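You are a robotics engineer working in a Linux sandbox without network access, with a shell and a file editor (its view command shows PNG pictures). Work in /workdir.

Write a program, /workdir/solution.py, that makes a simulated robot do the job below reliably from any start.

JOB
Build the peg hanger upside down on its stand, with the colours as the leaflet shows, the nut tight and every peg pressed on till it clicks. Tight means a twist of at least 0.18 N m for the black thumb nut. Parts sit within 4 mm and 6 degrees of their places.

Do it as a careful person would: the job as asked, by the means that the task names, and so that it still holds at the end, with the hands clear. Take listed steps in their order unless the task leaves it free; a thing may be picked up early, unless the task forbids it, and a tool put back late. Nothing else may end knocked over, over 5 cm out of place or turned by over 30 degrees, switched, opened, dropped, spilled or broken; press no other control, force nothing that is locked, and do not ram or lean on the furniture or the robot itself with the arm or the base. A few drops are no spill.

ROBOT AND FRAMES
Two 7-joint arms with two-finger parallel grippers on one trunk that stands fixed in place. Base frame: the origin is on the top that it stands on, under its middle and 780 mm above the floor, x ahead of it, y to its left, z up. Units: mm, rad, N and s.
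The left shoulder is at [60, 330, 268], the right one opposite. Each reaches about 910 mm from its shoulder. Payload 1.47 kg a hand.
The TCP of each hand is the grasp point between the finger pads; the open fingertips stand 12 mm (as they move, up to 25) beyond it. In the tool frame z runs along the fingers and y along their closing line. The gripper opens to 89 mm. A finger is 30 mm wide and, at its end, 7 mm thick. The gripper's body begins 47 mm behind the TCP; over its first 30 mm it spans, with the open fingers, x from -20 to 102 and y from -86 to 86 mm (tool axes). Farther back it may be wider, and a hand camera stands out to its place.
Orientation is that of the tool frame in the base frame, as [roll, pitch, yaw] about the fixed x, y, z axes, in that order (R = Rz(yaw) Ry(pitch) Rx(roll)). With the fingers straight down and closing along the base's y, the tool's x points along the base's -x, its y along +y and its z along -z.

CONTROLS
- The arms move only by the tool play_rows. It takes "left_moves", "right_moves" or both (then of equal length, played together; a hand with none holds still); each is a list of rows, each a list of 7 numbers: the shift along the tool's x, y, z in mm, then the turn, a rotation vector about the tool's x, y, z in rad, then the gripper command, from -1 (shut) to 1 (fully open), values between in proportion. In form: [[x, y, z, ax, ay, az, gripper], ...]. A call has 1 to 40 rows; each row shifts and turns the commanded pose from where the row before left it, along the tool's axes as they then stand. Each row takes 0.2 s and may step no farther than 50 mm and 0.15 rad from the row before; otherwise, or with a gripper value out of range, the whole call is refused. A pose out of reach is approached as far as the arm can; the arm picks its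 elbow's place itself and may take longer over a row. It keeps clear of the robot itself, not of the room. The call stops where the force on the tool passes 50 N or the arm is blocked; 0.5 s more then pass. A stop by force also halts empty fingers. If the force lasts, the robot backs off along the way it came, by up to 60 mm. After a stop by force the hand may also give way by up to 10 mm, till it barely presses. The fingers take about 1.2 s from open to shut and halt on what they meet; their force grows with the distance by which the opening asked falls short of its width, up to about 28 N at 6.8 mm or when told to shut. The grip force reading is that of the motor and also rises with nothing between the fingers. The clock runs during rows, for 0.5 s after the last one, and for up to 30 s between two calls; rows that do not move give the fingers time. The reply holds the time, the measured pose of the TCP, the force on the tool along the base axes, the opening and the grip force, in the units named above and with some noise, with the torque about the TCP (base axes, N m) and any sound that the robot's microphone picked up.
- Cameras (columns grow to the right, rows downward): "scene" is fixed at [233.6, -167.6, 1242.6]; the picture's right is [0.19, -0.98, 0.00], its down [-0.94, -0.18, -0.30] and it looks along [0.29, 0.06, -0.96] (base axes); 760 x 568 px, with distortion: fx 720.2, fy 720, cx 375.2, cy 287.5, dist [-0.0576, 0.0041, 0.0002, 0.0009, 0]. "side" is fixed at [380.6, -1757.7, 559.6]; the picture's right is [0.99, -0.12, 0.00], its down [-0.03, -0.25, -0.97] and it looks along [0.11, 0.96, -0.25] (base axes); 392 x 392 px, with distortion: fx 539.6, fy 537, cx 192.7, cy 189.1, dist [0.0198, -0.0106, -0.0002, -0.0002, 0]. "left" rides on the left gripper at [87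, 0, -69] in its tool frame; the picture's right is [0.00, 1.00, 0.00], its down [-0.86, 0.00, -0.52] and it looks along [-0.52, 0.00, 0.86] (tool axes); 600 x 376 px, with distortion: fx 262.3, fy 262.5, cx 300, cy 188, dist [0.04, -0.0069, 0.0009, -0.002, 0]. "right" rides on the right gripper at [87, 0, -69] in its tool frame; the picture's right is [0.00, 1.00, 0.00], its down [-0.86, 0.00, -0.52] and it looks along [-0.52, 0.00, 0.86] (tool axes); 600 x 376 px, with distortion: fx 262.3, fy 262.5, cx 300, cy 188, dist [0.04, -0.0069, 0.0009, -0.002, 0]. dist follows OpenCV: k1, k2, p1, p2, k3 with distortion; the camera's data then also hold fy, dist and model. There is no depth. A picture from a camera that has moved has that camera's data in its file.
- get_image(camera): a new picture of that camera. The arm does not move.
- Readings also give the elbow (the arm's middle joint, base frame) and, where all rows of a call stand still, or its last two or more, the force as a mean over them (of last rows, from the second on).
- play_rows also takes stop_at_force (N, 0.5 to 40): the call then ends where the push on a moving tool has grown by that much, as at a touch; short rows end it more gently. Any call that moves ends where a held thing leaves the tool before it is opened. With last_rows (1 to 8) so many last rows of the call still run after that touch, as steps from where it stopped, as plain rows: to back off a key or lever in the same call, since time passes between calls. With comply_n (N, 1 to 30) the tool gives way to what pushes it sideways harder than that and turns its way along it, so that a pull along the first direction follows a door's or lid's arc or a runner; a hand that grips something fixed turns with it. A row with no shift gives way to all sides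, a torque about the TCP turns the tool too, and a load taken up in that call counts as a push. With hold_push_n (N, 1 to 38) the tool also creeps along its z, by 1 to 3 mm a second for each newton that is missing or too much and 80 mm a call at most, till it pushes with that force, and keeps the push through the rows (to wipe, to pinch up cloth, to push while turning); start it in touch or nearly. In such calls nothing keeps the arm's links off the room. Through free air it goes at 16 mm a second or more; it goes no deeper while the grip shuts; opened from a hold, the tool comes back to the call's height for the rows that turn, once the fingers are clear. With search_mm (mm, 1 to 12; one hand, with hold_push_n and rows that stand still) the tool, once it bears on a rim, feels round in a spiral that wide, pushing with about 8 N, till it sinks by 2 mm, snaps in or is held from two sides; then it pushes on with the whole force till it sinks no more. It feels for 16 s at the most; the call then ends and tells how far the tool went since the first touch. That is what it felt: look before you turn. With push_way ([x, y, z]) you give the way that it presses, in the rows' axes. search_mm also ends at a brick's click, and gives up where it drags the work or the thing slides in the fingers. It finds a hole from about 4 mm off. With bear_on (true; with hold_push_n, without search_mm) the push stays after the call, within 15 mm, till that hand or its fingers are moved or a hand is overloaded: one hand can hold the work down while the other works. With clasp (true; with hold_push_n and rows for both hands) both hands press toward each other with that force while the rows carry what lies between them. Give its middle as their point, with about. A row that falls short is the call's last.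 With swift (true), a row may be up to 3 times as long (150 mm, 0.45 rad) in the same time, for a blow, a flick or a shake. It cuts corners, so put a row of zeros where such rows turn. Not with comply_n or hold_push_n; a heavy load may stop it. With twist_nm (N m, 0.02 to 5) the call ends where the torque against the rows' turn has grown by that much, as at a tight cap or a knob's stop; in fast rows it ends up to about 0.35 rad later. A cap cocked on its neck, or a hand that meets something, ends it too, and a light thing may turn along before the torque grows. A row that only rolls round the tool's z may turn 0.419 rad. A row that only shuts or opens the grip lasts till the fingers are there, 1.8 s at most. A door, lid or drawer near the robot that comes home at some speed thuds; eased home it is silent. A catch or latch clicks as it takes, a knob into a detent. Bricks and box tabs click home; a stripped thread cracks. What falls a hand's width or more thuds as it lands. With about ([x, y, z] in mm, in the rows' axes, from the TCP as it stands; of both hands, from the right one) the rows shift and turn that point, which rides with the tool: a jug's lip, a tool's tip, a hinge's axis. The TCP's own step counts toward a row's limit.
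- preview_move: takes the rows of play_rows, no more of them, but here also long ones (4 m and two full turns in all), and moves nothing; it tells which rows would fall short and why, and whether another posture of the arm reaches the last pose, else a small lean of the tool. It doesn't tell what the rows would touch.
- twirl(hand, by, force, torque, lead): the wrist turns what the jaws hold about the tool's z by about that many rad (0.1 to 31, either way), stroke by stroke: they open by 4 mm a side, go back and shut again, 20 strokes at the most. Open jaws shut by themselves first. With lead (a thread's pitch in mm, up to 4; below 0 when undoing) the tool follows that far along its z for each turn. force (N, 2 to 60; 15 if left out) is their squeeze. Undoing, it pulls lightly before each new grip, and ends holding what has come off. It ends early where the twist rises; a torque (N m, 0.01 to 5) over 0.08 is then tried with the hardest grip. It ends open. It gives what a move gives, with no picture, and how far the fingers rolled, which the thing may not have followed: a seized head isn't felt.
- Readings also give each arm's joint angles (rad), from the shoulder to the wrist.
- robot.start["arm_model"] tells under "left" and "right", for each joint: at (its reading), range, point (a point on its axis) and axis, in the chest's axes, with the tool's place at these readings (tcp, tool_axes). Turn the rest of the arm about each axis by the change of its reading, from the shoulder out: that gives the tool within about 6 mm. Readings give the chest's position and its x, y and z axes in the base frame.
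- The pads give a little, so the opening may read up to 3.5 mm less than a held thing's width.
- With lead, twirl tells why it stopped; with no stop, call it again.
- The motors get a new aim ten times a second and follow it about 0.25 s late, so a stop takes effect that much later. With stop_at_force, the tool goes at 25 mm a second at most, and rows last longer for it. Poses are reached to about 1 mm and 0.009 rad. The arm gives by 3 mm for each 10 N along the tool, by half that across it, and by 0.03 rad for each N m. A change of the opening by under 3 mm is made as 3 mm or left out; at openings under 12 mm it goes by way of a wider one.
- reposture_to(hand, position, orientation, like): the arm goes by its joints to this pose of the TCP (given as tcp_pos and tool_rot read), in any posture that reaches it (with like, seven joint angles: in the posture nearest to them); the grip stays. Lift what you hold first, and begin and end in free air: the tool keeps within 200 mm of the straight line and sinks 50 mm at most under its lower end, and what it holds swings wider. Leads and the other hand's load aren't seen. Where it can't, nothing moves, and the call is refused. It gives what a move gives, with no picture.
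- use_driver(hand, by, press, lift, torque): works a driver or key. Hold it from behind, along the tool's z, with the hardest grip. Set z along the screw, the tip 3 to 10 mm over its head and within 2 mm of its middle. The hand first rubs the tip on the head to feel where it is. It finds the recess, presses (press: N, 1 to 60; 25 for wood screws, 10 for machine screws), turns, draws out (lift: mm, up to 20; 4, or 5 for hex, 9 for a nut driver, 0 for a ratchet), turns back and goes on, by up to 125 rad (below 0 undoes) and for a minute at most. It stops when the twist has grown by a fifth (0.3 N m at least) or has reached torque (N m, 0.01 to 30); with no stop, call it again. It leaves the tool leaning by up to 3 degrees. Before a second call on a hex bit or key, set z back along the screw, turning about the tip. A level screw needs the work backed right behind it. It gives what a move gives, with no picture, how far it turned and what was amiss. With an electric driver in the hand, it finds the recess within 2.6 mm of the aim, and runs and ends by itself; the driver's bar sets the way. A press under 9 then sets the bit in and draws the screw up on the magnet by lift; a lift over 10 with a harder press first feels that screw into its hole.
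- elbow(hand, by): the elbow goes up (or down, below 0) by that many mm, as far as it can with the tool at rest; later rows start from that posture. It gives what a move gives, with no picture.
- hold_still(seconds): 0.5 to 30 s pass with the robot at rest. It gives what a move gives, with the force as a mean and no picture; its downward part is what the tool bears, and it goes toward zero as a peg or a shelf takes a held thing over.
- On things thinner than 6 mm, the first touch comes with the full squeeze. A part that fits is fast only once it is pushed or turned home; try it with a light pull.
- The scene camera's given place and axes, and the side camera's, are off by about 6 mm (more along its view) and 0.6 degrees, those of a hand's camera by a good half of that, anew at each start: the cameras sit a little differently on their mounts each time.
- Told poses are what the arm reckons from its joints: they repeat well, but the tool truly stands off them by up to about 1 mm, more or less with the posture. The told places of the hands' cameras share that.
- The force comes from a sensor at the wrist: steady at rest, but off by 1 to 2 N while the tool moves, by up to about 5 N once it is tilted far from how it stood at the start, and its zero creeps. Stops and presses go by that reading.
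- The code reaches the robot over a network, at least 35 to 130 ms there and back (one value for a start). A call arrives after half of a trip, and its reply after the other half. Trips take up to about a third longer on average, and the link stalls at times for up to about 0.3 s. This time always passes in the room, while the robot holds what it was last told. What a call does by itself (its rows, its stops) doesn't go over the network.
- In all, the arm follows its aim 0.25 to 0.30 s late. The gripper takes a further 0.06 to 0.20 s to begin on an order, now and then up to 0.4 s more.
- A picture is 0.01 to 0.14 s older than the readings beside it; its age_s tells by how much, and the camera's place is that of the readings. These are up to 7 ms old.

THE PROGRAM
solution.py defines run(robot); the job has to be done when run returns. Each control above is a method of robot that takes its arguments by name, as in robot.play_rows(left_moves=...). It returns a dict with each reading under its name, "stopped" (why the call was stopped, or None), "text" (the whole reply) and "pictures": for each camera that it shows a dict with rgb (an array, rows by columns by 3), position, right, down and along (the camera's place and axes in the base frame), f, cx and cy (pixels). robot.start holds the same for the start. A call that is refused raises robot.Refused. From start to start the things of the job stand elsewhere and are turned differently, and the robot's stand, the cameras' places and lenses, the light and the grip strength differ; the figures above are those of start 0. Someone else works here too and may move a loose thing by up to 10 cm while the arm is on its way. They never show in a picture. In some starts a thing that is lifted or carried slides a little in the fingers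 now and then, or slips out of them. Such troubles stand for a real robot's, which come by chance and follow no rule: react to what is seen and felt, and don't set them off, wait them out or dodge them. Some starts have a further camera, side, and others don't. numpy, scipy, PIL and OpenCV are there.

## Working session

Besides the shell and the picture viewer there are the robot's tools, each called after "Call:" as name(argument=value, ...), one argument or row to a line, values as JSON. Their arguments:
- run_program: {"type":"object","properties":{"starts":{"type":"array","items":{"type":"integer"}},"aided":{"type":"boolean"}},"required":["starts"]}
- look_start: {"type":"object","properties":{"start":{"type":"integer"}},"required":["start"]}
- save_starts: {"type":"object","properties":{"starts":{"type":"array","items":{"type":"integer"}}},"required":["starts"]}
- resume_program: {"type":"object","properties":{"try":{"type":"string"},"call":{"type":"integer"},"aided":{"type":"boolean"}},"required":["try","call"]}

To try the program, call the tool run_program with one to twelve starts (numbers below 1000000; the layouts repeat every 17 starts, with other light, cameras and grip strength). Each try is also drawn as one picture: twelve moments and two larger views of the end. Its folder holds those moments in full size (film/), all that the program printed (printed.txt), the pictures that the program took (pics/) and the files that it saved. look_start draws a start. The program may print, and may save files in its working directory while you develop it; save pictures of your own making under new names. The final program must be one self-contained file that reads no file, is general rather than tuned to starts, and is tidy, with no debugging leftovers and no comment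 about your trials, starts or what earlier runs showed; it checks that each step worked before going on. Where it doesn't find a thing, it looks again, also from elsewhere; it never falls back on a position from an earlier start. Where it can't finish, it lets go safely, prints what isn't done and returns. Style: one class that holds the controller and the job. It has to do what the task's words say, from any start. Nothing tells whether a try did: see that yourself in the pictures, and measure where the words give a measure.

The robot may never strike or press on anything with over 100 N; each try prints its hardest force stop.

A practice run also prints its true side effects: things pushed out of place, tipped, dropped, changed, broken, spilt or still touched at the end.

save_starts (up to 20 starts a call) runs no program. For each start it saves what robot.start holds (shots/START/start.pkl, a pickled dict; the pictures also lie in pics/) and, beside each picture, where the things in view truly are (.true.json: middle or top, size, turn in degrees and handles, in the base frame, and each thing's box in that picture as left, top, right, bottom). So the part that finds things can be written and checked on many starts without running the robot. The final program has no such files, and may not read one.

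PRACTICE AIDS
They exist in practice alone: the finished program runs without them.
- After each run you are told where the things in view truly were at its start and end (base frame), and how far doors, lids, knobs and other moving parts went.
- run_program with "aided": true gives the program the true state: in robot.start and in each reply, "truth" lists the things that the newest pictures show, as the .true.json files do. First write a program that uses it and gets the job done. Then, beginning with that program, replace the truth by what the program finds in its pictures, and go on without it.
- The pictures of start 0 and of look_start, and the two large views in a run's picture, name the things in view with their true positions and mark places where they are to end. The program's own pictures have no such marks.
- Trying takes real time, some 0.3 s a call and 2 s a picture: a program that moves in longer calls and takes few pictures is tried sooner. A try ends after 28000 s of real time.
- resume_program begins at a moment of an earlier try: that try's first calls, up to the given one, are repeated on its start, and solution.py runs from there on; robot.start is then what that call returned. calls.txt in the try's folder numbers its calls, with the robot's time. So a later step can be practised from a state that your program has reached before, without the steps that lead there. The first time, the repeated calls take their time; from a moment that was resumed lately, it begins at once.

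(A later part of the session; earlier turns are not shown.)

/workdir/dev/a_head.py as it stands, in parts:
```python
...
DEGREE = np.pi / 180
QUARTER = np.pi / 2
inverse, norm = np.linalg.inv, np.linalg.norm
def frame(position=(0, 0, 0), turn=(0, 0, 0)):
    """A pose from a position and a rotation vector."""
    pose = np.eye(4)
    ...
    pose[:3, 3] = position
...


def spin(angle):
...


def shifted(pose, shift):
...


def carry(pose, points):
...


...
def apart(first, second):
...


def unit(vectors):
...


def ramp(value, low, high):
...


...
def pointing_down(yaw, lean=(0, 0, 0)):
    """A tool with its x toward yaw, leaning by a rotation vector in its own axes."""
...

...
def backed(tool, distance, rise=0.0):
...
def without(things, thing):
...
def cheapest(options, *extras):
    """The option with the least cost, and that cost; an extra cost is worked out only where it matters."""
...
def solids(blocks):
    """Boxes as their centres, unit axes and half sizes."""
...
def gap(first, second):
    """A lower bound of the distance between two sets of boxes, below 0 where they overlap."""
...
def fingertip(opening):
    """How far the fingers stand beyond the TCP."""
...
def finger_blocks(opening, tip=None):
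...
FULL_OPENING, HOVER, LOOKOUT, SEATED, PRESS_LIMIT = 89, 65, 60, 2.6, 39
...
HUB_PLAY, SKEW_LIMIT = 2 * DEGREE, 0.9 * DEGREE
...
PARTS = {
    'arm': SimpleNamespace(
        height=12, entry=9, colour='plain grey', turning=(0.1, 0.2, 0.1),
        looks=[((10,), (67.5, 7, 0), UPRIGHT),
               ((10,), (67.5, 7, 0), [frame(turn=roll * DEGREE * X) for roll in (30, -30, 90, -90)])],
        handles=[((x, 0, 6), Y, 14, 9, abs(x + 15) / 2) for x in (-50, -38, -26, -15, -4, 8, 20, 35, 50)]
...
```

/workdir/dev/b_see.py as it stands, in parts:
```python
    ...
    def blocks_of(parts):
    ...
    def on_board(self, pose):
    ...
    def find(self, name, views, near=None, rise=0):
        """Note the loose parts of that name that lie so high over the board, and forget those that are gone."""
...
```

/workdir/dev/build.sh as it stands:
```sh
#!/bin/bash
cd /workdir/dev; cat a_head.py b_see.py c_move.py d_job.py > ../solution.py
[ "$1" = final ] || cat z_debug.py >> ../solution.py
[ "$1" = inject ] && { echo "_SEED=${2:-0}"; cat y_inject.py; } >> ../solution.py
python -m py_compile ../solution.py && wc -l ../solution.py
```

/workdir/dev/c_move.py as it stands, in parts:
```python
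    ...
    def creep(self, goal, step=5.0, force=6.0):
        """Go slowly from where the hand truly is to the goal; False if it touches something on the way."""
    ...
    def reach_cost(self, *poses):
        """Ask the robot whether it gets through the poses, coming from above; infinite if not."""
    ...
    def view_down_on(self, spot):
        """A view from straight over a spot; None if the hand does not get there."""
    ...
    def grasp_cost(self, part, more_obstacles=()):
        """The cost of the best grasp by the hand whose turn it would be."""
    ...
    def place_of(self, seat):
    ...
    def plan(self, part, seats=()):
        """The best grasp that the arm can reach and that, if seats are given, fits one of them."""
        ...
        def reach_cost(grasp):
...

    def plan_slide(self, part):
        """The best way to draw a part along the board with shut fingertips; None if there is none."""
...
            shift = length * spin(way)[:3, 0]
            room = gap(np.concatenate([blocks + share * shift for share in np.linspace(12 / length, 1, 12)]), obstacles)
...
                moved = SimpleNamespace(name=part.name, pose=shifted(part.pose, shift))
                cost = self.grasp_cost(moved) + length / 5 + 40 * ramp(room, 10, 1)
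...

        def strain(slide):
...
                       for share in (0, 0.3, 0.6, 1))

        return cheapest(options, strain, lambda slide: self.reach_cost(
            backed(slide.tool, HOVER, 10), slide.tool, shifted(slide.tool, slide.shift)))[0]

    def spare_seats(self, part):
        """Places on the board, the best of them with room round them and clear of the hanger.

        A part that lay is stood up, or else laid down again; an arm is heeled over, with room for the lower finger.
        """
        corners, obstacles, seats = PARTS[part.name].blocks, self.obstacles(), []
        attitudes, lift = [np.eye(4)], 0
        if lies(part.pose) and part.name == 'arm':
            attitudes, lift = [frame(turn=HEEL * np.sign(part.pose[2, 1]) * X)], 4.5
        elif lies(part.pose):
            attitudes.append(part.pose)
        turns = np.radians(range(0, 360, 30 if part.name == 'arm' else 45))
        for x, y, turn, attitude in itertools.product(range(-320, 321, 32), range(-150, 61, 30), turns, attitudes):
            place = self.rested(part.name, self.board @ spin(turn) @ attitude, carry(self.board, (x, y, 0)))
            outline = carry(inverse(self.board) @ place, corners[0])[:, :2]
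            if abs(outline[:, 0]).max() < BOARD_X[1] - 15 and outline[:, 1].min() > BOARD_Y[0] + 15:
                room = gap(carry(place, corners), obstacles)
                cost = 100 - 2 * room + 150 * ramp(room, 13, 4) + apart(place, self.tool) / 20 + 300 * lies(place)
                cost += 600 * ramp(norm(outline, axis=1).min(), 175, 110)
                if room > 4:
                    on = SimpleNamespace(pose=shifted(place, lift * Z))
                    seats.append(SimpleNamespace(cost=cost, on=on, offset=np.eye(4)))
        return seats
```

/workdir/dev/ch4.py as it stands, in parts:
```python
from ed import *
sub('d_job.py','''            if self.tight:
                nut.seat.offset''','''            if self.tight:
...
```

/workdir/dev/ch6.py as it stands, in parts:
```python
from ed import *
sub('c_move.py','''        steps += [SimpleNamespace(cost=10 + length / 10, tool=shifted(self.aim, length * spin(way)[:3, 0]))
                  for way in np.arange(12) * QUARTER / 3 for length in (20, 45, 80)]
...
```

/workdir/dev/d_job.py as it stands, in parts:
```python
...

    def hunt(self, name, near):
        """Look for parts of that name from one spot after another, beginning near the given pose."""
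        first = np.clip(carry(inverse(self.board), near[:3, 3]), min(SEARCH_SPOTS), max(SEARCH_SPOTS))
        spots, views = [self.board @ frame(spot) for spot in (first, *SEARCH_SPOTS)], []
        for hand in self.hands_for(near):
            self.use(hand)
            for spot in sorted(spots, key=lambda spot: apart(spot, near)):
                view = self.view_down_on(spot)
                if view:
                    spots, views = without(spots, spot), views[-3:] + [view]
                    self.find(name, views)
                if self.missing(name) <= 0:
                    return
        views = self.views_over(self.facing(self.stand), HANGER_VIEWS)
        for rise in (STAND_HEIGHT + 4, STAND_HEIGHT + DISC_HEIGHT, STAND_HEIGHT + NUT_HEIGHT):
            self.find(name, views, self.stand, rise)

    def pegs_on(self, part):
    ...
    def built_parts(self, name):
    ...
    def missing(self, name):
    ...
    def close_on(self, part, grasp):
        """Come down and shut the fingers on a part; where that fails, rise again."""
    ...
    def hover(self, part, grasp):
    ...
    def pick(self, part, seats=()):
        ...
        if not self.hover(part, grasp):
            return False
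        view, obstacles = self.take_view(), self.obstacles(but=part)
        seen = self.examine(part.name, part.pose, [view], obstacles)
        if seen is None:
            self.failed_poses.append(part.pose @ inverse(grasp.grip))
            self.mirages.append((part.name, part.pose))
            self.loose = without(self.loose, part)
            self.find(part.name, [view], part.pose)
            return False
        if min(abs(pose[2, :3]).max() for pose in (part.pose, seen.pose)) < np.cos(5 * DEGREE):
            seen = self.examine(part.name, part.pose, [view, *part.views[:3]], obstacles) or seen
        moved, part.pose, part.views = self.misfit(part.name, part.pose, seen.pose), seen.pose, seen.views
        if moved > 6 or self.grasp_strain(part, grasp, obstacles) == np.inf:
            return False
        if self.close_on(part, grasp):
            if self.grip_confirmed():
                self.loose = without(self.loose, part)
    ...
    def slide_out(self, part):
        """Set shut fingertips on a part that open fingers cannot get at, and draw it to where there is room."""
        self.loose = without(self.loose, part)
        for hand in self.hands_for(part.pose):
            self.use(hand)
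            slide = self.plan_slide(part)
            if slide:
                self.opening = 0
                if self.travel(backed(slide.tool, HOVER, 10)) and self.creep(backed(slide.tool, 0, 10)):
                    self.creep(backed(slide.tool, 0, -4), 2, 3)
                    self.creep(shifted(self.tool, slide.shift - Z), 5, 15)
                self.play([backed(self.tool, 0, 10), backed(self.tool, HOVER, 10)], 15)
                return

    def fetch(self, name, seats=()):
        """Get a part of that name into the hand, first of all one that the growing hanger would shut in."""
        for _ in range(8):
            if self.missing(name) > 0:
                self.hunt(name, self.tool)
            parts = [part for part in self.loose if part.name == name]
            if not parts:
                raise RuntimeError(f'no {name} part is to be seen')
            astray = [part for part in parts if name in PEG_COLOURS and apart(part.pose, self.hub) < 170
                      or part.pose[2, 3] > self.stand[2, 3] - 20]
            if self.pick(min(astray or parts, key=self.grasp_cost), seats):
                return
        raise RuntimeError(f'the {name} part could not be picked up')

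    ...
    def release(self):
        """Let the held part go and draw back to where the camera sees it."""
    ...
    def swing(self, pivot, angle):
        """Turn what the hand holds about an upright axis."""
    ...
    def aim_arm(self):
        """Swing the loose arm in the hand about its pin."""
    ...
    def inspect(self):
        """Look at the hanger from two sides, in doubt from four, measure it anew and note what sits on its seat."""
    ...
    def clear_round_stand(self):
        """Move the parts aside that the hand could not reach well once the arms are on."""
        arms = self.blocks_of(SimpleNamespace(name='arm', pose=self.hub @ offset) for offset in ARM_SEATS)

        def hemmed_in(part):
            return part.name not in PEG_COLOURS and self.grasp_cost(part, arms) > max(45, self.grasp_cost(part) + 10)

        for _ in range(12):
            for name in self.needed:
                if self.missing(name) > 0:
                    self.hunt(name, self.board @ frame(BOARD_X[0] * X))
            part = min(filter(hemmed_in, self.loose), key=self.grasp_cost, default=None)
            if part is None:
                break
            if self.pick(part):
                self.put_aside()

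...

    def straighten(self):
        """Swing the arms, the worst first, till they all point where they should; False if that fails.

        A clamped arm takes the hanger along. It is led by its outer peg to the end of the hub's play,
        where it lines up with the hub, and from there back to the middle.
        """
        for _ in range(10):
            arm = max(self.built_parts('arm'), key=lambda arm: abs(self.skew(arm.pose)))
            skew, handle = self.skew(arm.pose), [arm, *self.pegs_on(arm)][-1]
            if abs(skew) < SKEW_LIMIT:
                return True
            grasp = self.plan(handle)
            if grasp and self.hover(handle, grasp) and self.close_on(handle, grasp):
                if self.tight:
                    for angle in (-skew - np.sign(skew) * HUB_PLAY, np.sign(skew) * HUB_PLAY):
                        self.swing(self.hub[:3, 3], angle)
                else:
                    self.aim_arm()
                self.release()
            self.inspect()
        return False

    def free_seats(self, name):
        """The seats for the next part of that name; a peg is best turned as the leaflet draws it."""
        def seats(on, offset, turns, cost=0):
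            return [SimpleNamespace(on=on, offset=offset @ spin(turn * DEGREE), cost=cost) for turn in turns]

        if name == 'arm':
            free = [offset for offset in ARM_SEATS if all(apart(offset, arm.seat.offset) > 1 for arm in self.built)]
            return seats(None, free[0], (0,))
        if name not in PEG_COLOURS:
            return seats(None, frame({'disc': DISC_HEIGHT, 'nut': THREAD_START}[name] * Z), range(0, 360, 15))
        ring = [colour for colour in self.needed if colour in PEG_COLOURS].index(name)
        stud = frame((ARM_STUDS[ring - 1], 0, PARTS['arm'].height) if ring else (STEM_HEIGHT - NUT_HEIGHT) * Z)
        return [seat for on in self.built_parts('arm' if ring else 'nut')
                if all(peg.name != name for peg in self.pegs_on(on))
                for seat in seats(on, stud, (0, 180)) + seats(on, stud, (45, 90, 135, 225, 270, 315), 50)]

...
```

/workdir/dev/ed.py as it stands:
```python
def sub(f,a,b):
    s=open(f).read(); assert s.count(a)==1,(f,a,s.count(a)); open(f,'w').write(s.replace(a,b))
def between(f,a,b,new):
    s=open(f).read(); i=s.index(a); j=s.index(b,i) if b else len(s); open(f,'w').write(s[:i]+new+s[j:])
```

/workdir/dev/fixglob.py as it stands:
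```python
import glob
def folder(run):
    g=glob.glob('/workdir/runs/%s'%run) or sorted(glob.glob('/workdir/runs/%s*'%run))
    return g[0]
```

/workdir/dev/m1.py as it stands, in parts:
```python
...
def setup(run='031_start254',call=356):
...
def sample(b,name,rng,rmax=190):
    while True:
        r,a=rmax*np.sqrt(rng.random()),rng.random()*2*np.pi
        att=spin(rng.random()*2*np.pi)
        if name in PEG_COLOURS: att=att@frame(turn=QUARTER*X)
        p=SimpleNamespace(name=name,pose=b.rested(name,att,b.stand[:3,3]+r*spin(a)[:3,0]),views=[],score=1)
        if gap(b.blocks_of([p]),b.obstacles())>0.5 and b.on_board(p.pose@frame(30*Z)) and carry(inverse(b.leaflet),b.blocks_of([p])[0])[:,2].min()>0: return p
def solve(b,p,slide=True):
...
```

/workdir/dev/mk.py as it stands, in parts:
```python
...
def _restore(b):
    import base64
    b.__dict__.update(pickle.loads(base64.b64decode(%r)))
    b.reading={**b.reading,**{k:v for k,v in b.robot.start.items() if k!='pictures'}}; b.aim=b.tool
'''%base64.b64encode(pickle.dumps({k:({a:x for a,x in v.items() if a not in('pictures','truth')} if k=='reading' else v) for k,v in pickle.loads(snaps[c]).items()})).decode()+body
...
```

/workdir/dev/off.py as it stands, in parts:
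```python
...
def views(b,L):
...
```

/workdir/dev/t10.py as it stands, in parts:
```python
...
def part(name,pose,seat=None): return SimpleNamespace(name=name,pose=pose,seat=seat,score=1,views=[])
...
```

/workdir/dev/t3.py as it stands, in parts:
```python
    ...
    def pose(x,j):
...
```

View /workdir/pics/c10_b.png

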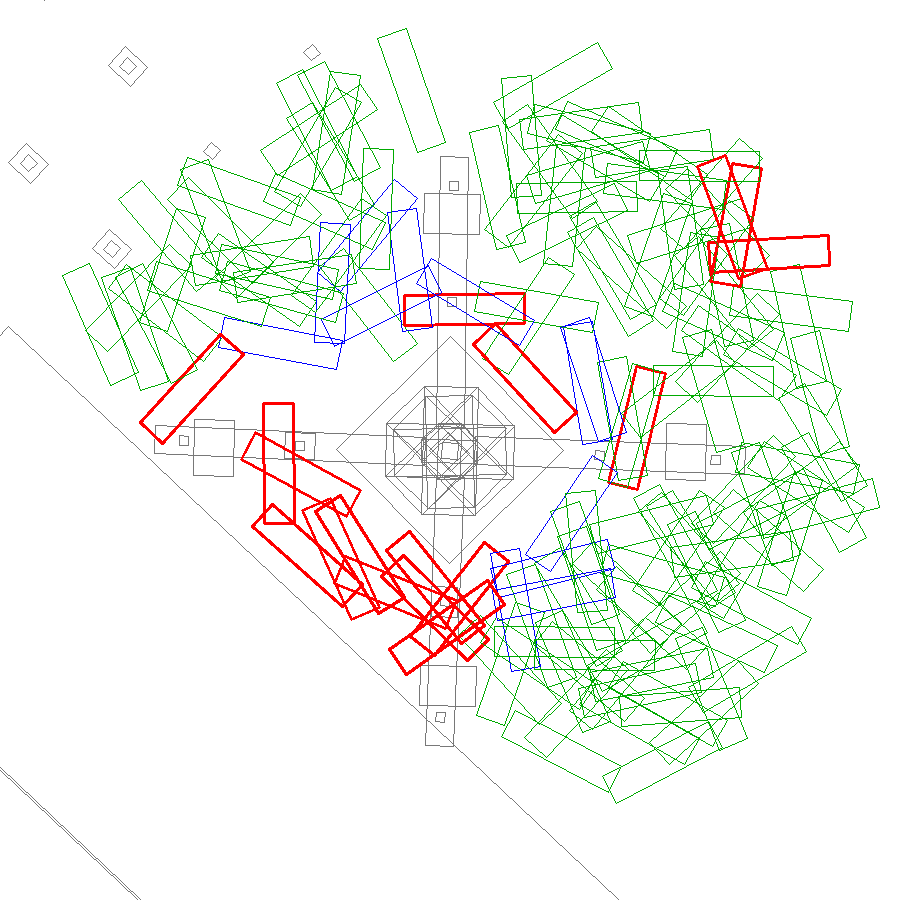

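```bash
cd /workdir/dev; python - <<'E'
from ed import *
sub('m1.py',"and b.on_board(p.pose) and","and b.on_board(p.pose@frame(30*Z)) and")
between('c_move.py',"    def plan_slide(self, part):","    def spare_seats(",'''    def plan_slide(self, part):
        """The best way to draw a part along the board with shut fingertips; None if there is none."""
        obstacles, blocks, fingers = self.obstacles(), np.array(self.blocks_of([part])), finger_blocks(0)
        centre, axes, half = (values[0] for values in solids(blocks))
        top = carry(part.pose, PARTS[part.name].rough[0][0])[:, 2].max()
        touches, options = [], []
        for end, yaw, pitch in itertools.product((0, 1, -1), np.arange(12) * QUARTER / 3, (0, 25, -25, 40, 55)):
            point = centre + end * (half.max() - 6) * axes[half.argmax()]
            tool = pointing_down(yaw, pitch * DEGREE * Y)
            tool = shifted(tool, (*point[:2], top) - carry(tool, (-15 * np.sign(pitch), 0, fingertip(0))))
            if top < self.stand[2, 3] and self.strain(tool, fingers, obstacles) < np.inf:
                touches.append((tool, 25 * abs(end)))
        for way, length in itertools.product(np.arange(16) * QUARTER / 4, (30, 50, 90, 130) if touches else ()):
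            shift = length * spin(way)[:3, 0]
            room = gap(np.concatenate([blocks + share * shift for share in np.linspace(12 / length, 1, 12)]), obstacles)
            if room > 1 and self.on_board(frame(centre + 1.4 * shift)):
                moved = SimpleNamespace(name=part.name, pose=shifted(part.pose, shift))
                cost = self.grasp_cost(moved) + length / 5 + 40 * ramp(room, 10, 1)
                options += [SimpleNamespace(cost=cost + extra, shift=shift, tool=tool) for tool, extra in touches]

        def strain(slide):
            return max(self.strain(shifted(slide.tool, share * slide.shift), fingers, obstacles)
                       for share in (0, 0.3, 0.6, 1))

        return cheapest(options, strain, lambda slide: self.reach_cost(
            backed(slide.tool, HOVER, 10), slide.tool, shifted(slide.tool, slide.shift)))[0]

''')
E
cat > m2.py <<'E'
from m1 import *
R,b=setup()
p=SimpleNamespace(name='yellow',pose=frame((636.1,-25,13.9),-15.2*DEGREE*Z)@frame(turn=QUARTER*X),views=[],score=1)
print(carry(p.pose,30*Z))
k,g=solve(b,p);print(k,g.cost,b.hand.name,(p.pose@inverse(g.grip)) if k=='g' else g.tool)
E
python m2.py; timeout 560 python m1.py 031_start254 356 150 c10_b.png
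```

```text
[628.23 -53.95  13.9 ]
s 111.77578710410563 right [[  0.38   0.87   0.32 619.88]
 [  0.66  -0.5    0.56 -80.69]
 [  0.64   0.    -0.77  48.16]
 [  0.     0.     0.     1.  ]]
['arm', 'arm', 'arm', 'arm', 'disc', 'nut', 'red', 'yellow', 'yellow']
{'g': 124, 's': 17, '-': 9} 171.9139585494995
```

View /workdir/pics/c10_b.png

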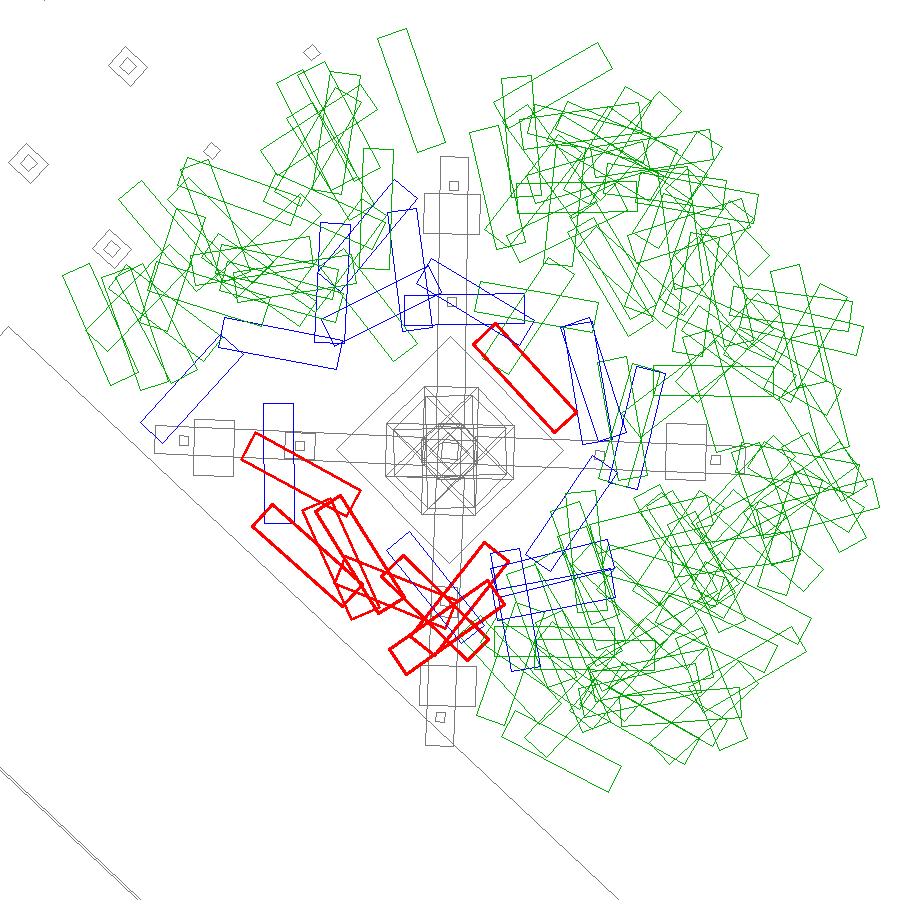

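```bash
cd /workdir/dev; python - <<'E'
from ed import *
sub('d_job.py',"""                    spots, views = without(spots, spot), views[-3:] + [view]
                    self.find(name, views)
""","""                    spots, views = without(spots, spot), views[-3:] + [view]
                    self.find_and_confirm(name, views)
""")
sub('d_job.py',"""    def hunt(self, name, near):""",'''    def find_and_confirm(self, name, views):
        """A new part that only one view shows is looked at from above too: seen endwise, it may seem to stand."""
        known = list(self.loose)
        self.find(name, views)
        for part in list(self.loose):
            if len(part.views) == 1 and all(apart(part.pose, other.pose) > 10 for other in known):
                view = self.view_down_on(shifted(part.pose, 50 * unit((part.pose - self.stand)[:3, 3])))
                if view:
                    self.find(name, part.views + [view], part.pose)

    def hunt(self, name, near):''')
sub('d_job.py',"""        for _ in range(8):
            if self.missing(name) > 0:
                self.hunt(name, self.tool)""","""        for _ in range(12):
            if self.missing(name) > 0:
                self.hunt(name, self.tool)""")
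sub('mk.py',"    b.reading={**b.reading","    b.__dict__.setdefault('mirages',[]); b.__dict__.setdefault('failed_poses',[])\n    b.reading={**b.reading")
E
python mk.py 031_start254 380
```

```text
1764 ../solution.py
snapshots [54, 92, 118, 144, 173, 198, 222, 235, 265, 296, 326, 356]
resume at call 406
```

Call:
resume_program(
  try="031_start254",
  call=406,
  aided=true,
)

```text
start 254: the program ran to its end; ended at 1682 s after 376 calls; force stops 0; side effects: none; picture: runs/034_start254/film.png
truly, at the start (base frame, mm): grey hanger arm middle [431.0, -208.0, 19.0], turned -125.0 degrees; grey hanger arm middle [340.0, -147.0, 19.0], turned -127.0 degrees; grey hanger arm middle [326.0, -220.0, 19.0], turned 45.0 degrees; grey hanger arm middle [334.0, -360.0, 19.0], turned -47.0 degrees; green clamp disc middle [543.0, -133.0, 13.0], turned -172.0 degrees; black thumb nut middle [519.0, -217.0, 16.0], turned -31.0 degrees; yellow swivel peg middle [689.0, 32.0, 39.0], turned 45.0 degrees; yellow swivel peg middle [732.0, 74.0, 39.0], turned 44.0 degrees; yellow swivel peg middle [774.0, 117.0, 39.0], turned 45.0 degrees; yellow swivel peg middle [640.0, 82.0, 39.0], turned 45.0 degrees; blue swivel peg middle [682.0, 124.0, 39.0], turned 45.0 degrees; blue swivel peg middle [725.0, 166.0, 39.0], turned 44.0 degrees; blue swivel peg middle [591.0, 132.0, 39.0], turned 45.0 degrees; blue swivel peg middle [633.0, 174.0, 39.0], turned 45.0 degrees; red swivel peg middle [676.0, 216.0, 39.0], turned 45.0 degrees; spray nozzle middle [404.0, 641.0, 199.0], turned to 90.0 degrees (shut 0.0, open 90.0)
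truly, at the end (base frame, mm): grey hanger arm middle [489.0, 42.0, 99.0], turned 90.0 degrees; grey hanger arm middle [409.0, -38.0, 99.0], turned -180.0 degrees; grey hanger arm middle [489.0, -118.0, 99.0], turned -91.0 degrees; grey hanger arm middle [569.0, -38.0, 99.0], turned 0.0 degrees; green clamp disc middle [489.0, -39.0, 105.0], turned -117.0 degrees; black thumb nut middle [490.0, -38.0, 115.0], turned 9.0 degrees; yellow swivel peg middle [414.0, -38.0, 131.0], turned 0.0 degrees; yellow swivel peg middle [564.0, -38.0, 131.0], turned 91.0 degrees; yellow swivel peg middle [489.0, -113.0, 131.0], turned -91.0 degrees; yellow swivel peg middle [489.0, 37.0, 131.0], turned 91.0 degrees; blue swivel peg middle [489.0, 95.0, 131.0], turned 91.0 degrees; blue swivel peg middle [622.0, -39.0, 131.0], turned 0.0 degrees; blue swivel peg middle [488.0, -171.0, 131.0], turned 90.0 degrees; blue swivel peg middle [356.0, -38.0, 131.0], turned 180.0 degrees; red swivel peg middle [490.0, -38.0, 154.0], turned 44.0 degrees; spray head middle [418.0, 593.0, 111.0], turned -73.0 degrees
truly, parts that move: spray nozzle turns from 0 (shut) to 90 (open) degrees: 90 at the start, 90 to 90 on the way, 90 at the end
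The peg hanger is built.
calls 727 pics 56 time 1681.6 cpu 29
```

```bash
cd /workdir/dev; python sm.py 034_start254 | cut -c1-1200; python det.py 034_start254 380 520 '[=<>] (plan|examine|find |hunt|slide|put_aside)' | grep -v -E "find (arm|disc|red|nut|blue)" | head -32 | cut -c1-230; python mk.py 031_start115 186
```

```text
== 034_start254 The peg hanger is built. / calls 727 pics 56 time 1681.6 cpu 29
| yellow@380: PICKFAIL NG NG ~ NG NG SLIDE_OUT@384 PICKFAIL HUNT@390 NG NG ~ NG NG SLIDE_OUT@396 PICKFAIL HUNT@402 L1 snap24 | yellow@438: NG g(c316,pt44) PUT_ASIDE@448 L-0 ~ L-0 snap17 | blue@490: ~ L0 snap15 | blue@519: SLID(0.25/0.76 d[-1.9, -1.9, 1.0]) L1 snap11 | blue@547: L1 snap22 | blue@579: L1 snap21 | straight@610: [-3.3 -2.6 -2.3 -1.5] -[-0.1 0.1] [ 0.1 -1.9 -1.7 -0.8] -[-1. 0.2] [ 0.4 -2.1 -1.4 -0.5] -[-0.8 -0.3] [ 0.8 3.3 -1. -0.1] -[-1.2 -0.5] NOTSIT:blue [ 0.3 0.2 -1.4 -0.5] -[-0.9 -0.2] [ 1.2 1.1 -0.3 0.4] -[-0.1 -0.5] [-0. 0.1 -1.4 -0.7] -[-0.2 0. ] [ 1.1 1.2 -0.1 0.4] -[-1.2 -0.1] [ 0.5 0.5 -0.7 -0.2] -[-1. -0.1] T true0 0 -1 0 h[0.0] ~
382 examine -> None 
382 find yellow -> None yellowP(774.1 115.4 8.0 y44.8)s1.06 TRUE [774.0, 117.0, 39.0] y44.0 t0 d[-0.1  1.6  1. ] yellowP(640.0 -19.7 22.8 y142.9 t92.0)s0.96 TRUE [629.0, -52.0, 15.0] y-15.0 t91 d[-1.1 -4.  -6.7]
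382 plan yellowP(640.0 -19.7 22.8 y142.9 t92.0)s0.96 -> None 
382 plan yellowP(640.0 -19.7 22.8 y142.9 t92.0)s0.96 -> None 
384 plan yellowP(640.0 -19.7 22.8 y142.9 t92.0)s0.96 -> None 
384 plan yellowP(640.0 -19.7 22.8 y142.9 t92.0)s0.96 -> None 
384 slide_out yellowP(640.0 -19.7 22.8 y142.9 t92.0)s0.96 call 384
384 plan_slide yellowP(640.0 -19.7 22.8 y142.9 t92.0)s0.96 -> slide(c52 T(616.5 -80.4 56.7 y60.0 p55 r-0) [ 27.72 -11.48   0.  ]) 
390 slide_out -> None 
390 hunt yellow T(618.0 -138.8 99.5 y59.8 p55 r-0) call 390
391 find yellow -> None yellowP(774.1 115.4 8.0 y44.8)s1.06 TRUE [774.0, 117.0, 39.0] y44.0 t0 d[-0.1  1.6  1. ] yellowP(637.2 -22.5 13.9 y-15.9 t90.0)s1.06 TRUE [629.0, -52.0, 15.0] y-15.0 t91 d[ 0.  -0.7  1.1]
394 find yellow -> None yellowP(774.1 115.4 8.0 y44.8)s1.06 TRUE [774.0, 117.0, 39.0] y44.0 t0 d[-0.1  1.6  1. ] yellowP(637.0 -22.8 14.1 y-16.1 t90.0)s0.92 TRUE [629.0, -52.0, 15.0] y-15.0 t91 d[ 0.3 -0.4  0.9]
394 hunt -> None 
394 plan yellowP(637.0 -22.8 14.1 y-16.1 t90.0)s0.92 -> None 
394 plan yellowP(637.0 -22.8 14.1 y-16.1 t90.0)s0.92 -> None 
396 plan yellowP(637.0 -22.8 14.1 y-16.1 t90.0)s0.92 -> None 
396 plan yellowP(637.0 -22.8 14.1 y-16.1 t90.0)s0.92 -> None 
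396 slide_out yellowP(637.0 -22.8 14.1 y-16.1 t90.0)s0.92 call 396
396 plan_slide yellowP(637.0 -22.8 14.1 y-16.1 t90.0)s0.92 -> slide(c345 T(635.4 -17.3 46.3 y-90.0 p55 r-0) [ 27.72 -11.48   0.  ]) 
402 slide_out -> None 
402 hunt yellow T(663.5 25.3 92.5 y-90.2 p55 r0) call 402
403 find yellow -> None yellowP(773.8 114.7 8.0 y40.7)s1.06 TRUE [774.0, 117.0, 39.0] y44.0 t0 d[0.2 2.3 1. ] yellowP(649.5 -29.9 15.5 y-156.6 t90.0)s1.06 TRUE [641.0, -59.0, 16.0] y74.0 t91 d[-0.2 -0.2  0.5]
405 find yellow -> None yellowP(647.7 -30.8 15.4 y-135.2 t90.0)s1.06 TRUE [641.0, -59.0, 16.0] y74.0 t91 d[1.1 0.7 0.6] yellowP(773.4 114.6 8.0 y44.7)s1.02 TRUE [774.0, 117.0, 39.0] y44.0 t0 d[0.6 2.4 1. ]
405 hunt -> None 
405 plan yellowP(773.4 114.6 8.0 y44.7)s1.02 -> grasp(c14 o26 T(-6.6 0.0 58.4 y0.0 p28 r-0)) 
409 examine -> yellowP(774.1 115.6 8.0 y44.2)s1.06 TRUE [774.0, 117.0, 39.0] y44.0 t0 d[-0.1  1.4  1. ]
437 plan yellowP(647.7 -30.8 15.4 y-135.2 t90.0)s1.06 -> None 
437 plan yellowP(647.7 -30.8 15.4 y-135.2 t90.0)s1.06 -> grasp(c316 o19 P(-27.7 0.0 -2.0 y-180.0 t44.0)) 
440 examine -> yellowP(649.8 -29.4 15.4 y110.1 t90.0)s1.04 TRUE [641.0, -59.0, 16.0] y74.0 t91 d[-0.7 -0.7  0.6]
448 put_aside call 448
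459 put_aside -> None 
460 plan yellowP(356.9 -274.3 15.4 y-54.6 t89.9)s1.06 -> grasp(c22 o26 T(-22.7 -0.0 50.8 y-180.0 p-44 r0)) 
1764 ../solution.py
snapshots [53, 80, 107, 133, 161, 186]
resume at call 197
```

```bash
cd /workdir/dev; python sm.py 031 | grep -o -E "^== \S+|straight@[0-9]+:[^|]*" | cut -c1-420; awk '/> straighten/,0' /workdir/runs/034_start254/trace.txt | grep -E "swing|skews|= plan|touch" | cut -c1-150 | head -60
```

```text
== 031_start100
straight@235: [ 0.7 0. -0. -0.5] -[-0.5 -0.9] T true-1 -2 -2 -3 h[0.0] 
straight@542: [-0.2 1. 0.3 -0.6] -[ 0.3 -0. ] [-0.5 -0.4 0.1 -0.8] -[0.8 0.5] T true-1 -1 0 -1 h[0.0] ~
== 031_start103
straight@231: [-0.2 -0.1 -1.3 -0.1] -[ 0.8 -0.7] [-0.3 -0.1 0.2 -0.2] -[ 0.7 -0.7] T true-2 -2 -2 -2 h[0.0] 
straight@548: [-1.2 -0.3 0.4 -1.4] -[ 0.2 -0.2] [-0.8 0.1 0.8 -0.1] -[0.8 0.2] T true-1 0 1 0 h[0.0] ~
== 031_start109
straight@230: [ 0.4 0.6 1.6 -0. ] -[0.6 0.6] [ 0.4 0.6 0.2 -0. ] -[0.5 0.4] T true-2 -2 -2 -2 h[0.0] 
straight@550: [-0.7 -0.2 -0.1 -0.5] -[-0.4 0.1] T true-1 0 0 -1 h[0.0] ~
== 031_start112
straight@222: [-1.7 0.1 -0.2 0.9] -[0.3 0.4] [ 0.2 0.3 -0.1 0.7] -[0.5 0.6] T true-2 -2 -2 -2 h[0.0] 
straight@547: [-1.9 -0.6 -0.2 1.5] -[-0.6 -0.5] NOTSIT:blue NOTSIT:blue [-3.1 -1.1 -0.7 1.1] -[-1.2 0.1] [1.9 0.6 1.1 2.8] -[-1.3 -0.7] [-0.9 -2.2 -1.7 -0.5] -[-1.6 -0.8] [ 0.5 0.9 -0.2 0.9] -[-2. -0.4] T true1 1 0 1 h[0.0] ~
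== 031_start113
straight@209: [ 0.3 0.8 0.6 -3.5] -[-2.6 -1.2] [ 0.3 1. 0.6 -0.3] -[-2.5 -1.2] [ 0.4 0.3 0.6 -0.3] -[-2.5 -1.3] T true-2 -2 -2 -3 h[-1.0] 
straight@543: [-0.7 0.2 1.3 -0.6] -[-1.8 -0.7] [-1. 0. 0.3 -0.8] -[-1.8 -0.6] [-0. -0.2 -0. -0.9] -[-2.2 0.1] T true0 0 0 -1 h[0.0] ~
== 031_start114
straight@230: [-0.2 1.5 0.2 0.2] -[-1.6 0. ] [-0.2 -0.2 0.2 0.2] -[-1.8 -0.1] T true-2 -2 -2 -2 h[0.0] 
straight@557: [-0.2 1.2 0.1 -0.1] -[-0.8 1.1] [-0.1 -0. 0.1 -0. ] -[0. 1.3] T true0 0 0 0 h[0.0] ~
== 031_start115
== 031_start116
== 031_start226
straight@219: [-0.9 1. 0.4 -2.4] -[-0.9 0.1] [-0.8 0.9 0.5 0.1] -[-1.3 -0.1] [-0.8 0. 0.4 0.2] -[-1.4 -0.4] T true-3 -2 -2 -2 h[-1.0] 
straight@567: [0.4 1.4 4.7 1.3] -[ 0.4 -0.3] [-0.8 0.1 1.9 0.1] -[-0. 0.] [-0.6 0.4 0.3 0.3] -[-0.3 0.6] T true-1 0 -1 0 h[0.0] ~
== 031_start242
straight@232: [ 0.6 0.2 -0.1 0.6] -[-0.9 -0.5] T true-2 -2 -2 -2 h[1.0] 
straight@540: [-0.3 -0.8 -1. 0.2] -[-0.4 -0.5] [ 0.4 -0.1 0.2 0.8] -[-0.4 0.1] T true0 0 0 0 h[0.0] ~
== 031_start254
straight@222: [ 0.8 -1.1 -0.9 0.4] -[0.4 0.2] [ 0.9 0.1 -0.9 0.4] -[0.5 0.5] T true-1 -2 -3 -2 h[-1.0] 
== 031_start258
straight@262: [1. 0.9 1.1 0.4] -[-1.7 -0.9] [ 1. 1. -0. 0.4] -[-1.5 -1. ] [0.8 0.1 0. 0.3] -[-1.8 -0.8] T true-1 -2 -2 -2 h[0.0] 
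straight@616: [-0.3 0.7 0.3 0.1] -[-1.1 0.4] T true0 0 0 0 h[-1.0] ~
 = plan blueP(497.4 96.1 100.4 y86.2 t0.0)s1.04 -> grasp(c0 o26 T(-0.0 0.0 60.1 y-180.0 p-0 r-0))  pic 38 0.0s
 = swing ~ -> None 5.30 pic 38 0.0s
 = swing ~ -> None -2.00 pic 38 0.0s
   skews [ 0.1 -1.9 -1.7 -0.8] stray - hub [-1.   0.2] TRUE [(0, 0), (1, -2), (2, -2), (3, -1)] [0.0]
 = plan blueP(355.9 -32.4 100.5 y177.5 t0.0)s0.95 -> grasp(c0 o26 T(-0.0 0.0 60.1 y180.0 p-0 r-0))  pic 40 0.0s
 = swing ~ -> None 3.94 pic 40 0.0s
 = swing ~ -> None -2.00 pic 40 0.0s
   skews [ 0.4 -2.1 -1.4 -0.5] stray - hub [-0.8 -0.3] TRUE [(0, 0), (1, 1), (2, -2), (3, -1)] [0.0]
 = plan blueP(356.1 -37.9 100.4 y178.2 t0.0)s0.95 -> grasp(c0 o26 T(-0.0 0.0 60.1 y180.0 p-0 r-0))  pic 42 0.0s
 = swing ~ -> None 4.07 pic 42 0.0s
 = swing ~ -> None -2.00 pic 42 0.0s
   skews [ 0.8  3.3 -1.  -0.1] stray - hub [-1.2 -0.5] TRUE [(0, 1), (1, 3), (2, -1), (3, 0)] [0.0]
 = plan blueP(356.3 -43.4 100.4 y-177.2 t0.0)s0.95 -> grasp(c0 o26 T(0.0 -0.0 60.1 y180.0 p-0 r-0))  pic 44 0.0s
 = swing ~ -> None -5.29 pic 44 0.0s
 = swing ~ -> None 2.00 pic 44 0.0s
   skews [ 0.3  0.2 -1.4 -0.5] stray - hub [-0.9 -0.2] TRUE [(0, 0), (1, 0), (2, -2), (3, -1)] [0.0]
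 = plan blueP(486.1 -170.6 100.3 y88.3 t0.0)s1.00 -> grasp(c5 o26 T(2.4 0.0 59.9 y-180.0 p10 r0))  pic 48 0.0s
 = swing ~ -> None 3.37 pic 48 0.0s
 = swing ~ -> None -2.00 pic 48 0.0s
   skews [ 1.2  1.1 -0.3  0.4] stray - hub [-0.1 -0.5] TRUE [(0, 1), (1, 1), (2, -1), (3, 0)] [0.0]
 = plan blueP(488.3 96.0 100.4 y90.7 t0.0)s1.04 -> grasp(c0 o26 T(-0.0 0.0 60.1 y-180.0 p-0 r-0))  pic 50 0.0s
 = swing ~ -> None -3.19 pic 50 0.0s
 = swing ~ -> None 2.00 pic 50 0.0s
   skews [-0.   0.1 -1.4 -0.7] stray - hub [-0.2  0. ] TRUE [(0, 0), (1, 0), (2, -2), (3, -1)] [-1.0]
 = plan blueP(486.3 -169.7 100.3 y88.3 t0.0)s1.00 -> grasp(c5 o26 T(2.4 -0.0 59.9 y-180.0 p10 r-0))  pic 52 0.0s
 = swing ~ -> None 3.36 pic 52 0.0s
 = swing ~ -> None -2.00 pic 52 0.0s
   skews [ 1.1  1.2 -0.1  0.4] stray - hub [-1.2 -0.1] TRUE [(0, 1), (1, 1), (2, 0), (3, 0)] [1.0]
 = plan blueP(355.9 -39.5 100.4 y-179.3 t0.0)s0.95 -> grasp(c0 o26 T(-0.0 0.0 60.1 y180.0 p-0 r-0))  pic 54 0.0s
 = swing ~ -> None -3.22 pic 54 0.0s
 = swing ~ -> None 2.00 pic 54 0.0s
   skews [ 0.5  0.5 -0.7 -0.2] stray - hub [-1.  -0.1] TRUE [(0, 0), (1, 0), (2, -1), (3, 0)] [0.0]
```

Call:
resume_program(
  try="031_start115",
  call=197,
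  aided=true,
)

```text
start 115: the program ran to its end; ended at 1308 s after 390 calls; force stops 0; side effects: none; picture: runs/035_start115/film.png
truly, at the start (base frame, mm): grey hanger arm middle [463.0, -214.0, 19.0], turned -57.0 degrees; grey hanger arm middle [378.0, -105.0, 19.0], turned -131.0 degrees; grey hanger arm middle [326.0, -220.0, 19.0], turned 45.0 degrees; grey hanger arm middle [324.0, -366.0, 19.0], turned -58.0 degrees; green clamp disc middle [556.0, -127.0, 13.0], turned 144.0 degrees; black thumb nut middle [562.0, -232.0, 12.0], turned -178.0 degrees; yellow swivel peg middle [689.0, 32.0, 39.0], turned 45.0 degrees; yellow swivel peg middle [732.0, 74.0, 39.0], turned 44.0 degrees; yellow swivel peg middle [774.0, 117.0, 39.0], turned 45.0 degrees; yellow swivel peg middle [640.0, 82.0, 39.0], turned 45.0 degrees; blue swivel peg middle [682.0, 124.0, 39.0], turned 45.0 degrees; blue swivel peg middle [725.0, 166.0, 39.0], turned 44.0 degrees; blue swivel peg middle [590.0, 132.0, 39.0], turned 45.0 degrees; blue swivel peg middle [633.0, 174.0, 39.0], turned 45.0 degrees; red swivel peg middle [676.0, 216.0, 39.0], turned 45.0 degrees; spray nozzle middle [404.0, 641.0, 199.0], turned to 90.0 degrees (shut 0.0, open 90.0)
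truly, at the end (base frame, mm): grey hanger arm middle [409.0, -37.0, 99.0], turned 180.0 degrees; grey hanger arm middle [569.0, -38.0, 99.0], turned 0.0 degrees; grey hanger arm middle [489.0, -117.0, 99.0], turned -90.0 degrees; grey hanger arm middle [490.0, 42.0, 99.0], turned 90.0 degrees; green clamp disc middle [489.0, -38.0, 105.0], turned -50.0 degrees; black thumb nut middle [489.0, -38.0, 115.0], turned -39.0 degrees; yellow swivel peg middle [414.0, -37.0, 131.0], turned 0.0 degrees; yellow swivel peg middle [489.0, -112.0, 131.0], turned -90.0 degrees; yellow swivel peg middle [564.0, -38.0, 131.0], turned 0.0 degrees; yellow swivel peg middle [490.0, 37.0, 131.0], turned 90.0 degrees; blue swivel peg middle [489.0, -170.0, 131.0], turned -90.0 degrees; blue swivel peg middle [622.0, -38.0, 131.0], turned 1.0 degrees; blue swivel peg middle [490.0, 95.0, 131.0], turned 90.0 degrees; blue swivel peg middle [356.0, -37.0, 131.0], turned 179.0 degrees; red swivel peg middle [489.0, -37.0, 154.0], turned 45.0 degrees; folded brown cloth middle [741.0, 638.0, 119.0], its own corners [[757.0, 464.0, 117.0], [760.0, 471.0, 119.0], [757.0, 474.0, 121.0], [750.0, 476.0, 122.0]], 27% lying open
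truly, parts that move: spray nozzle turns from 0 (shut) to 90 (open) degrees: 90 at the start, 90 to 90 on the way, 90 at the end
The peg hanger is built.
calls 552 pics 61 time 1308.1 cpu 14
```

```bash
cd /workdir/dev; python - <<'E'
from ed import *
between('d_job.py',"    def straighten(self):","    def free_seats(",'''    def straighten(self):
        """Swing the arms, the worst first, till they all point where they should; False if that fails.

        A clamped arm takes the hanger along. Where it is out of line with the others, it is led by its outer
        peg to the end of the hub's play, where it lines up with the hub, and from there back to the middle.
        """
        for _ in range(10):
            skews = [self.skew(arm.pose) for arm in self.built_parts('arm')]
            skew, arm = max(zip(skews, self.built_parts('arm')), key=lambda pair: abs(pair[0]))
            if abs(skew) < SKEW_LIMIT:
                return True
            handle = [arm, *self.pegs_on(arm)][-1]
            grasp = self.plan(handle)
            if grasp and self.hover(handle, grasp) and self.close_on(handle, grasp):
                if not self.tight:
                    self.aim_arm()
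                elif np.ptp(skews) < 1.7 * SKEW_LIMIT:
                    self.swing(self.hub[:3, 3], -(max(skews) + min(skews)) / 2)
                else:
                    for angle in (-skew - np.sign(skew) * HUB_PLAY, np.sign(skew) * HUB_PLAY):
                        self.swing(self.hub[:3, 3], angle)
                    arm.pose = self.place_of(arm.seat)
                self.release()
            self.inspect()
        return False

''')
sub('d_job.py',"self.creep(backed(slide.tool, 0, -4), 2, 3)","self.creep(backed(slide.tool, 0, -10), 2, 3)")
sub('d_job.py',"apart(part.pose, self.hub) < 170","apart(part.pose, self.hub) < 195")
sub('d_job.py',"def find_and_confirm(self, name, views):","def find_and_confirm(self, name, views, near=None):")
sub('d_job.py',"""        known = list(self.loose)
        self.find(name, views)""","""        known = list(self.loose)
        self.find(name, views, near)""")
sub('d_job.py',"""            self.find(part.name, [view], part.pose)
            return False""","""            self.find_and_confirm(part.name, [view], part.pose)
            return False""")
E
./build.sh
```

```text
1768 ../solution.py
```

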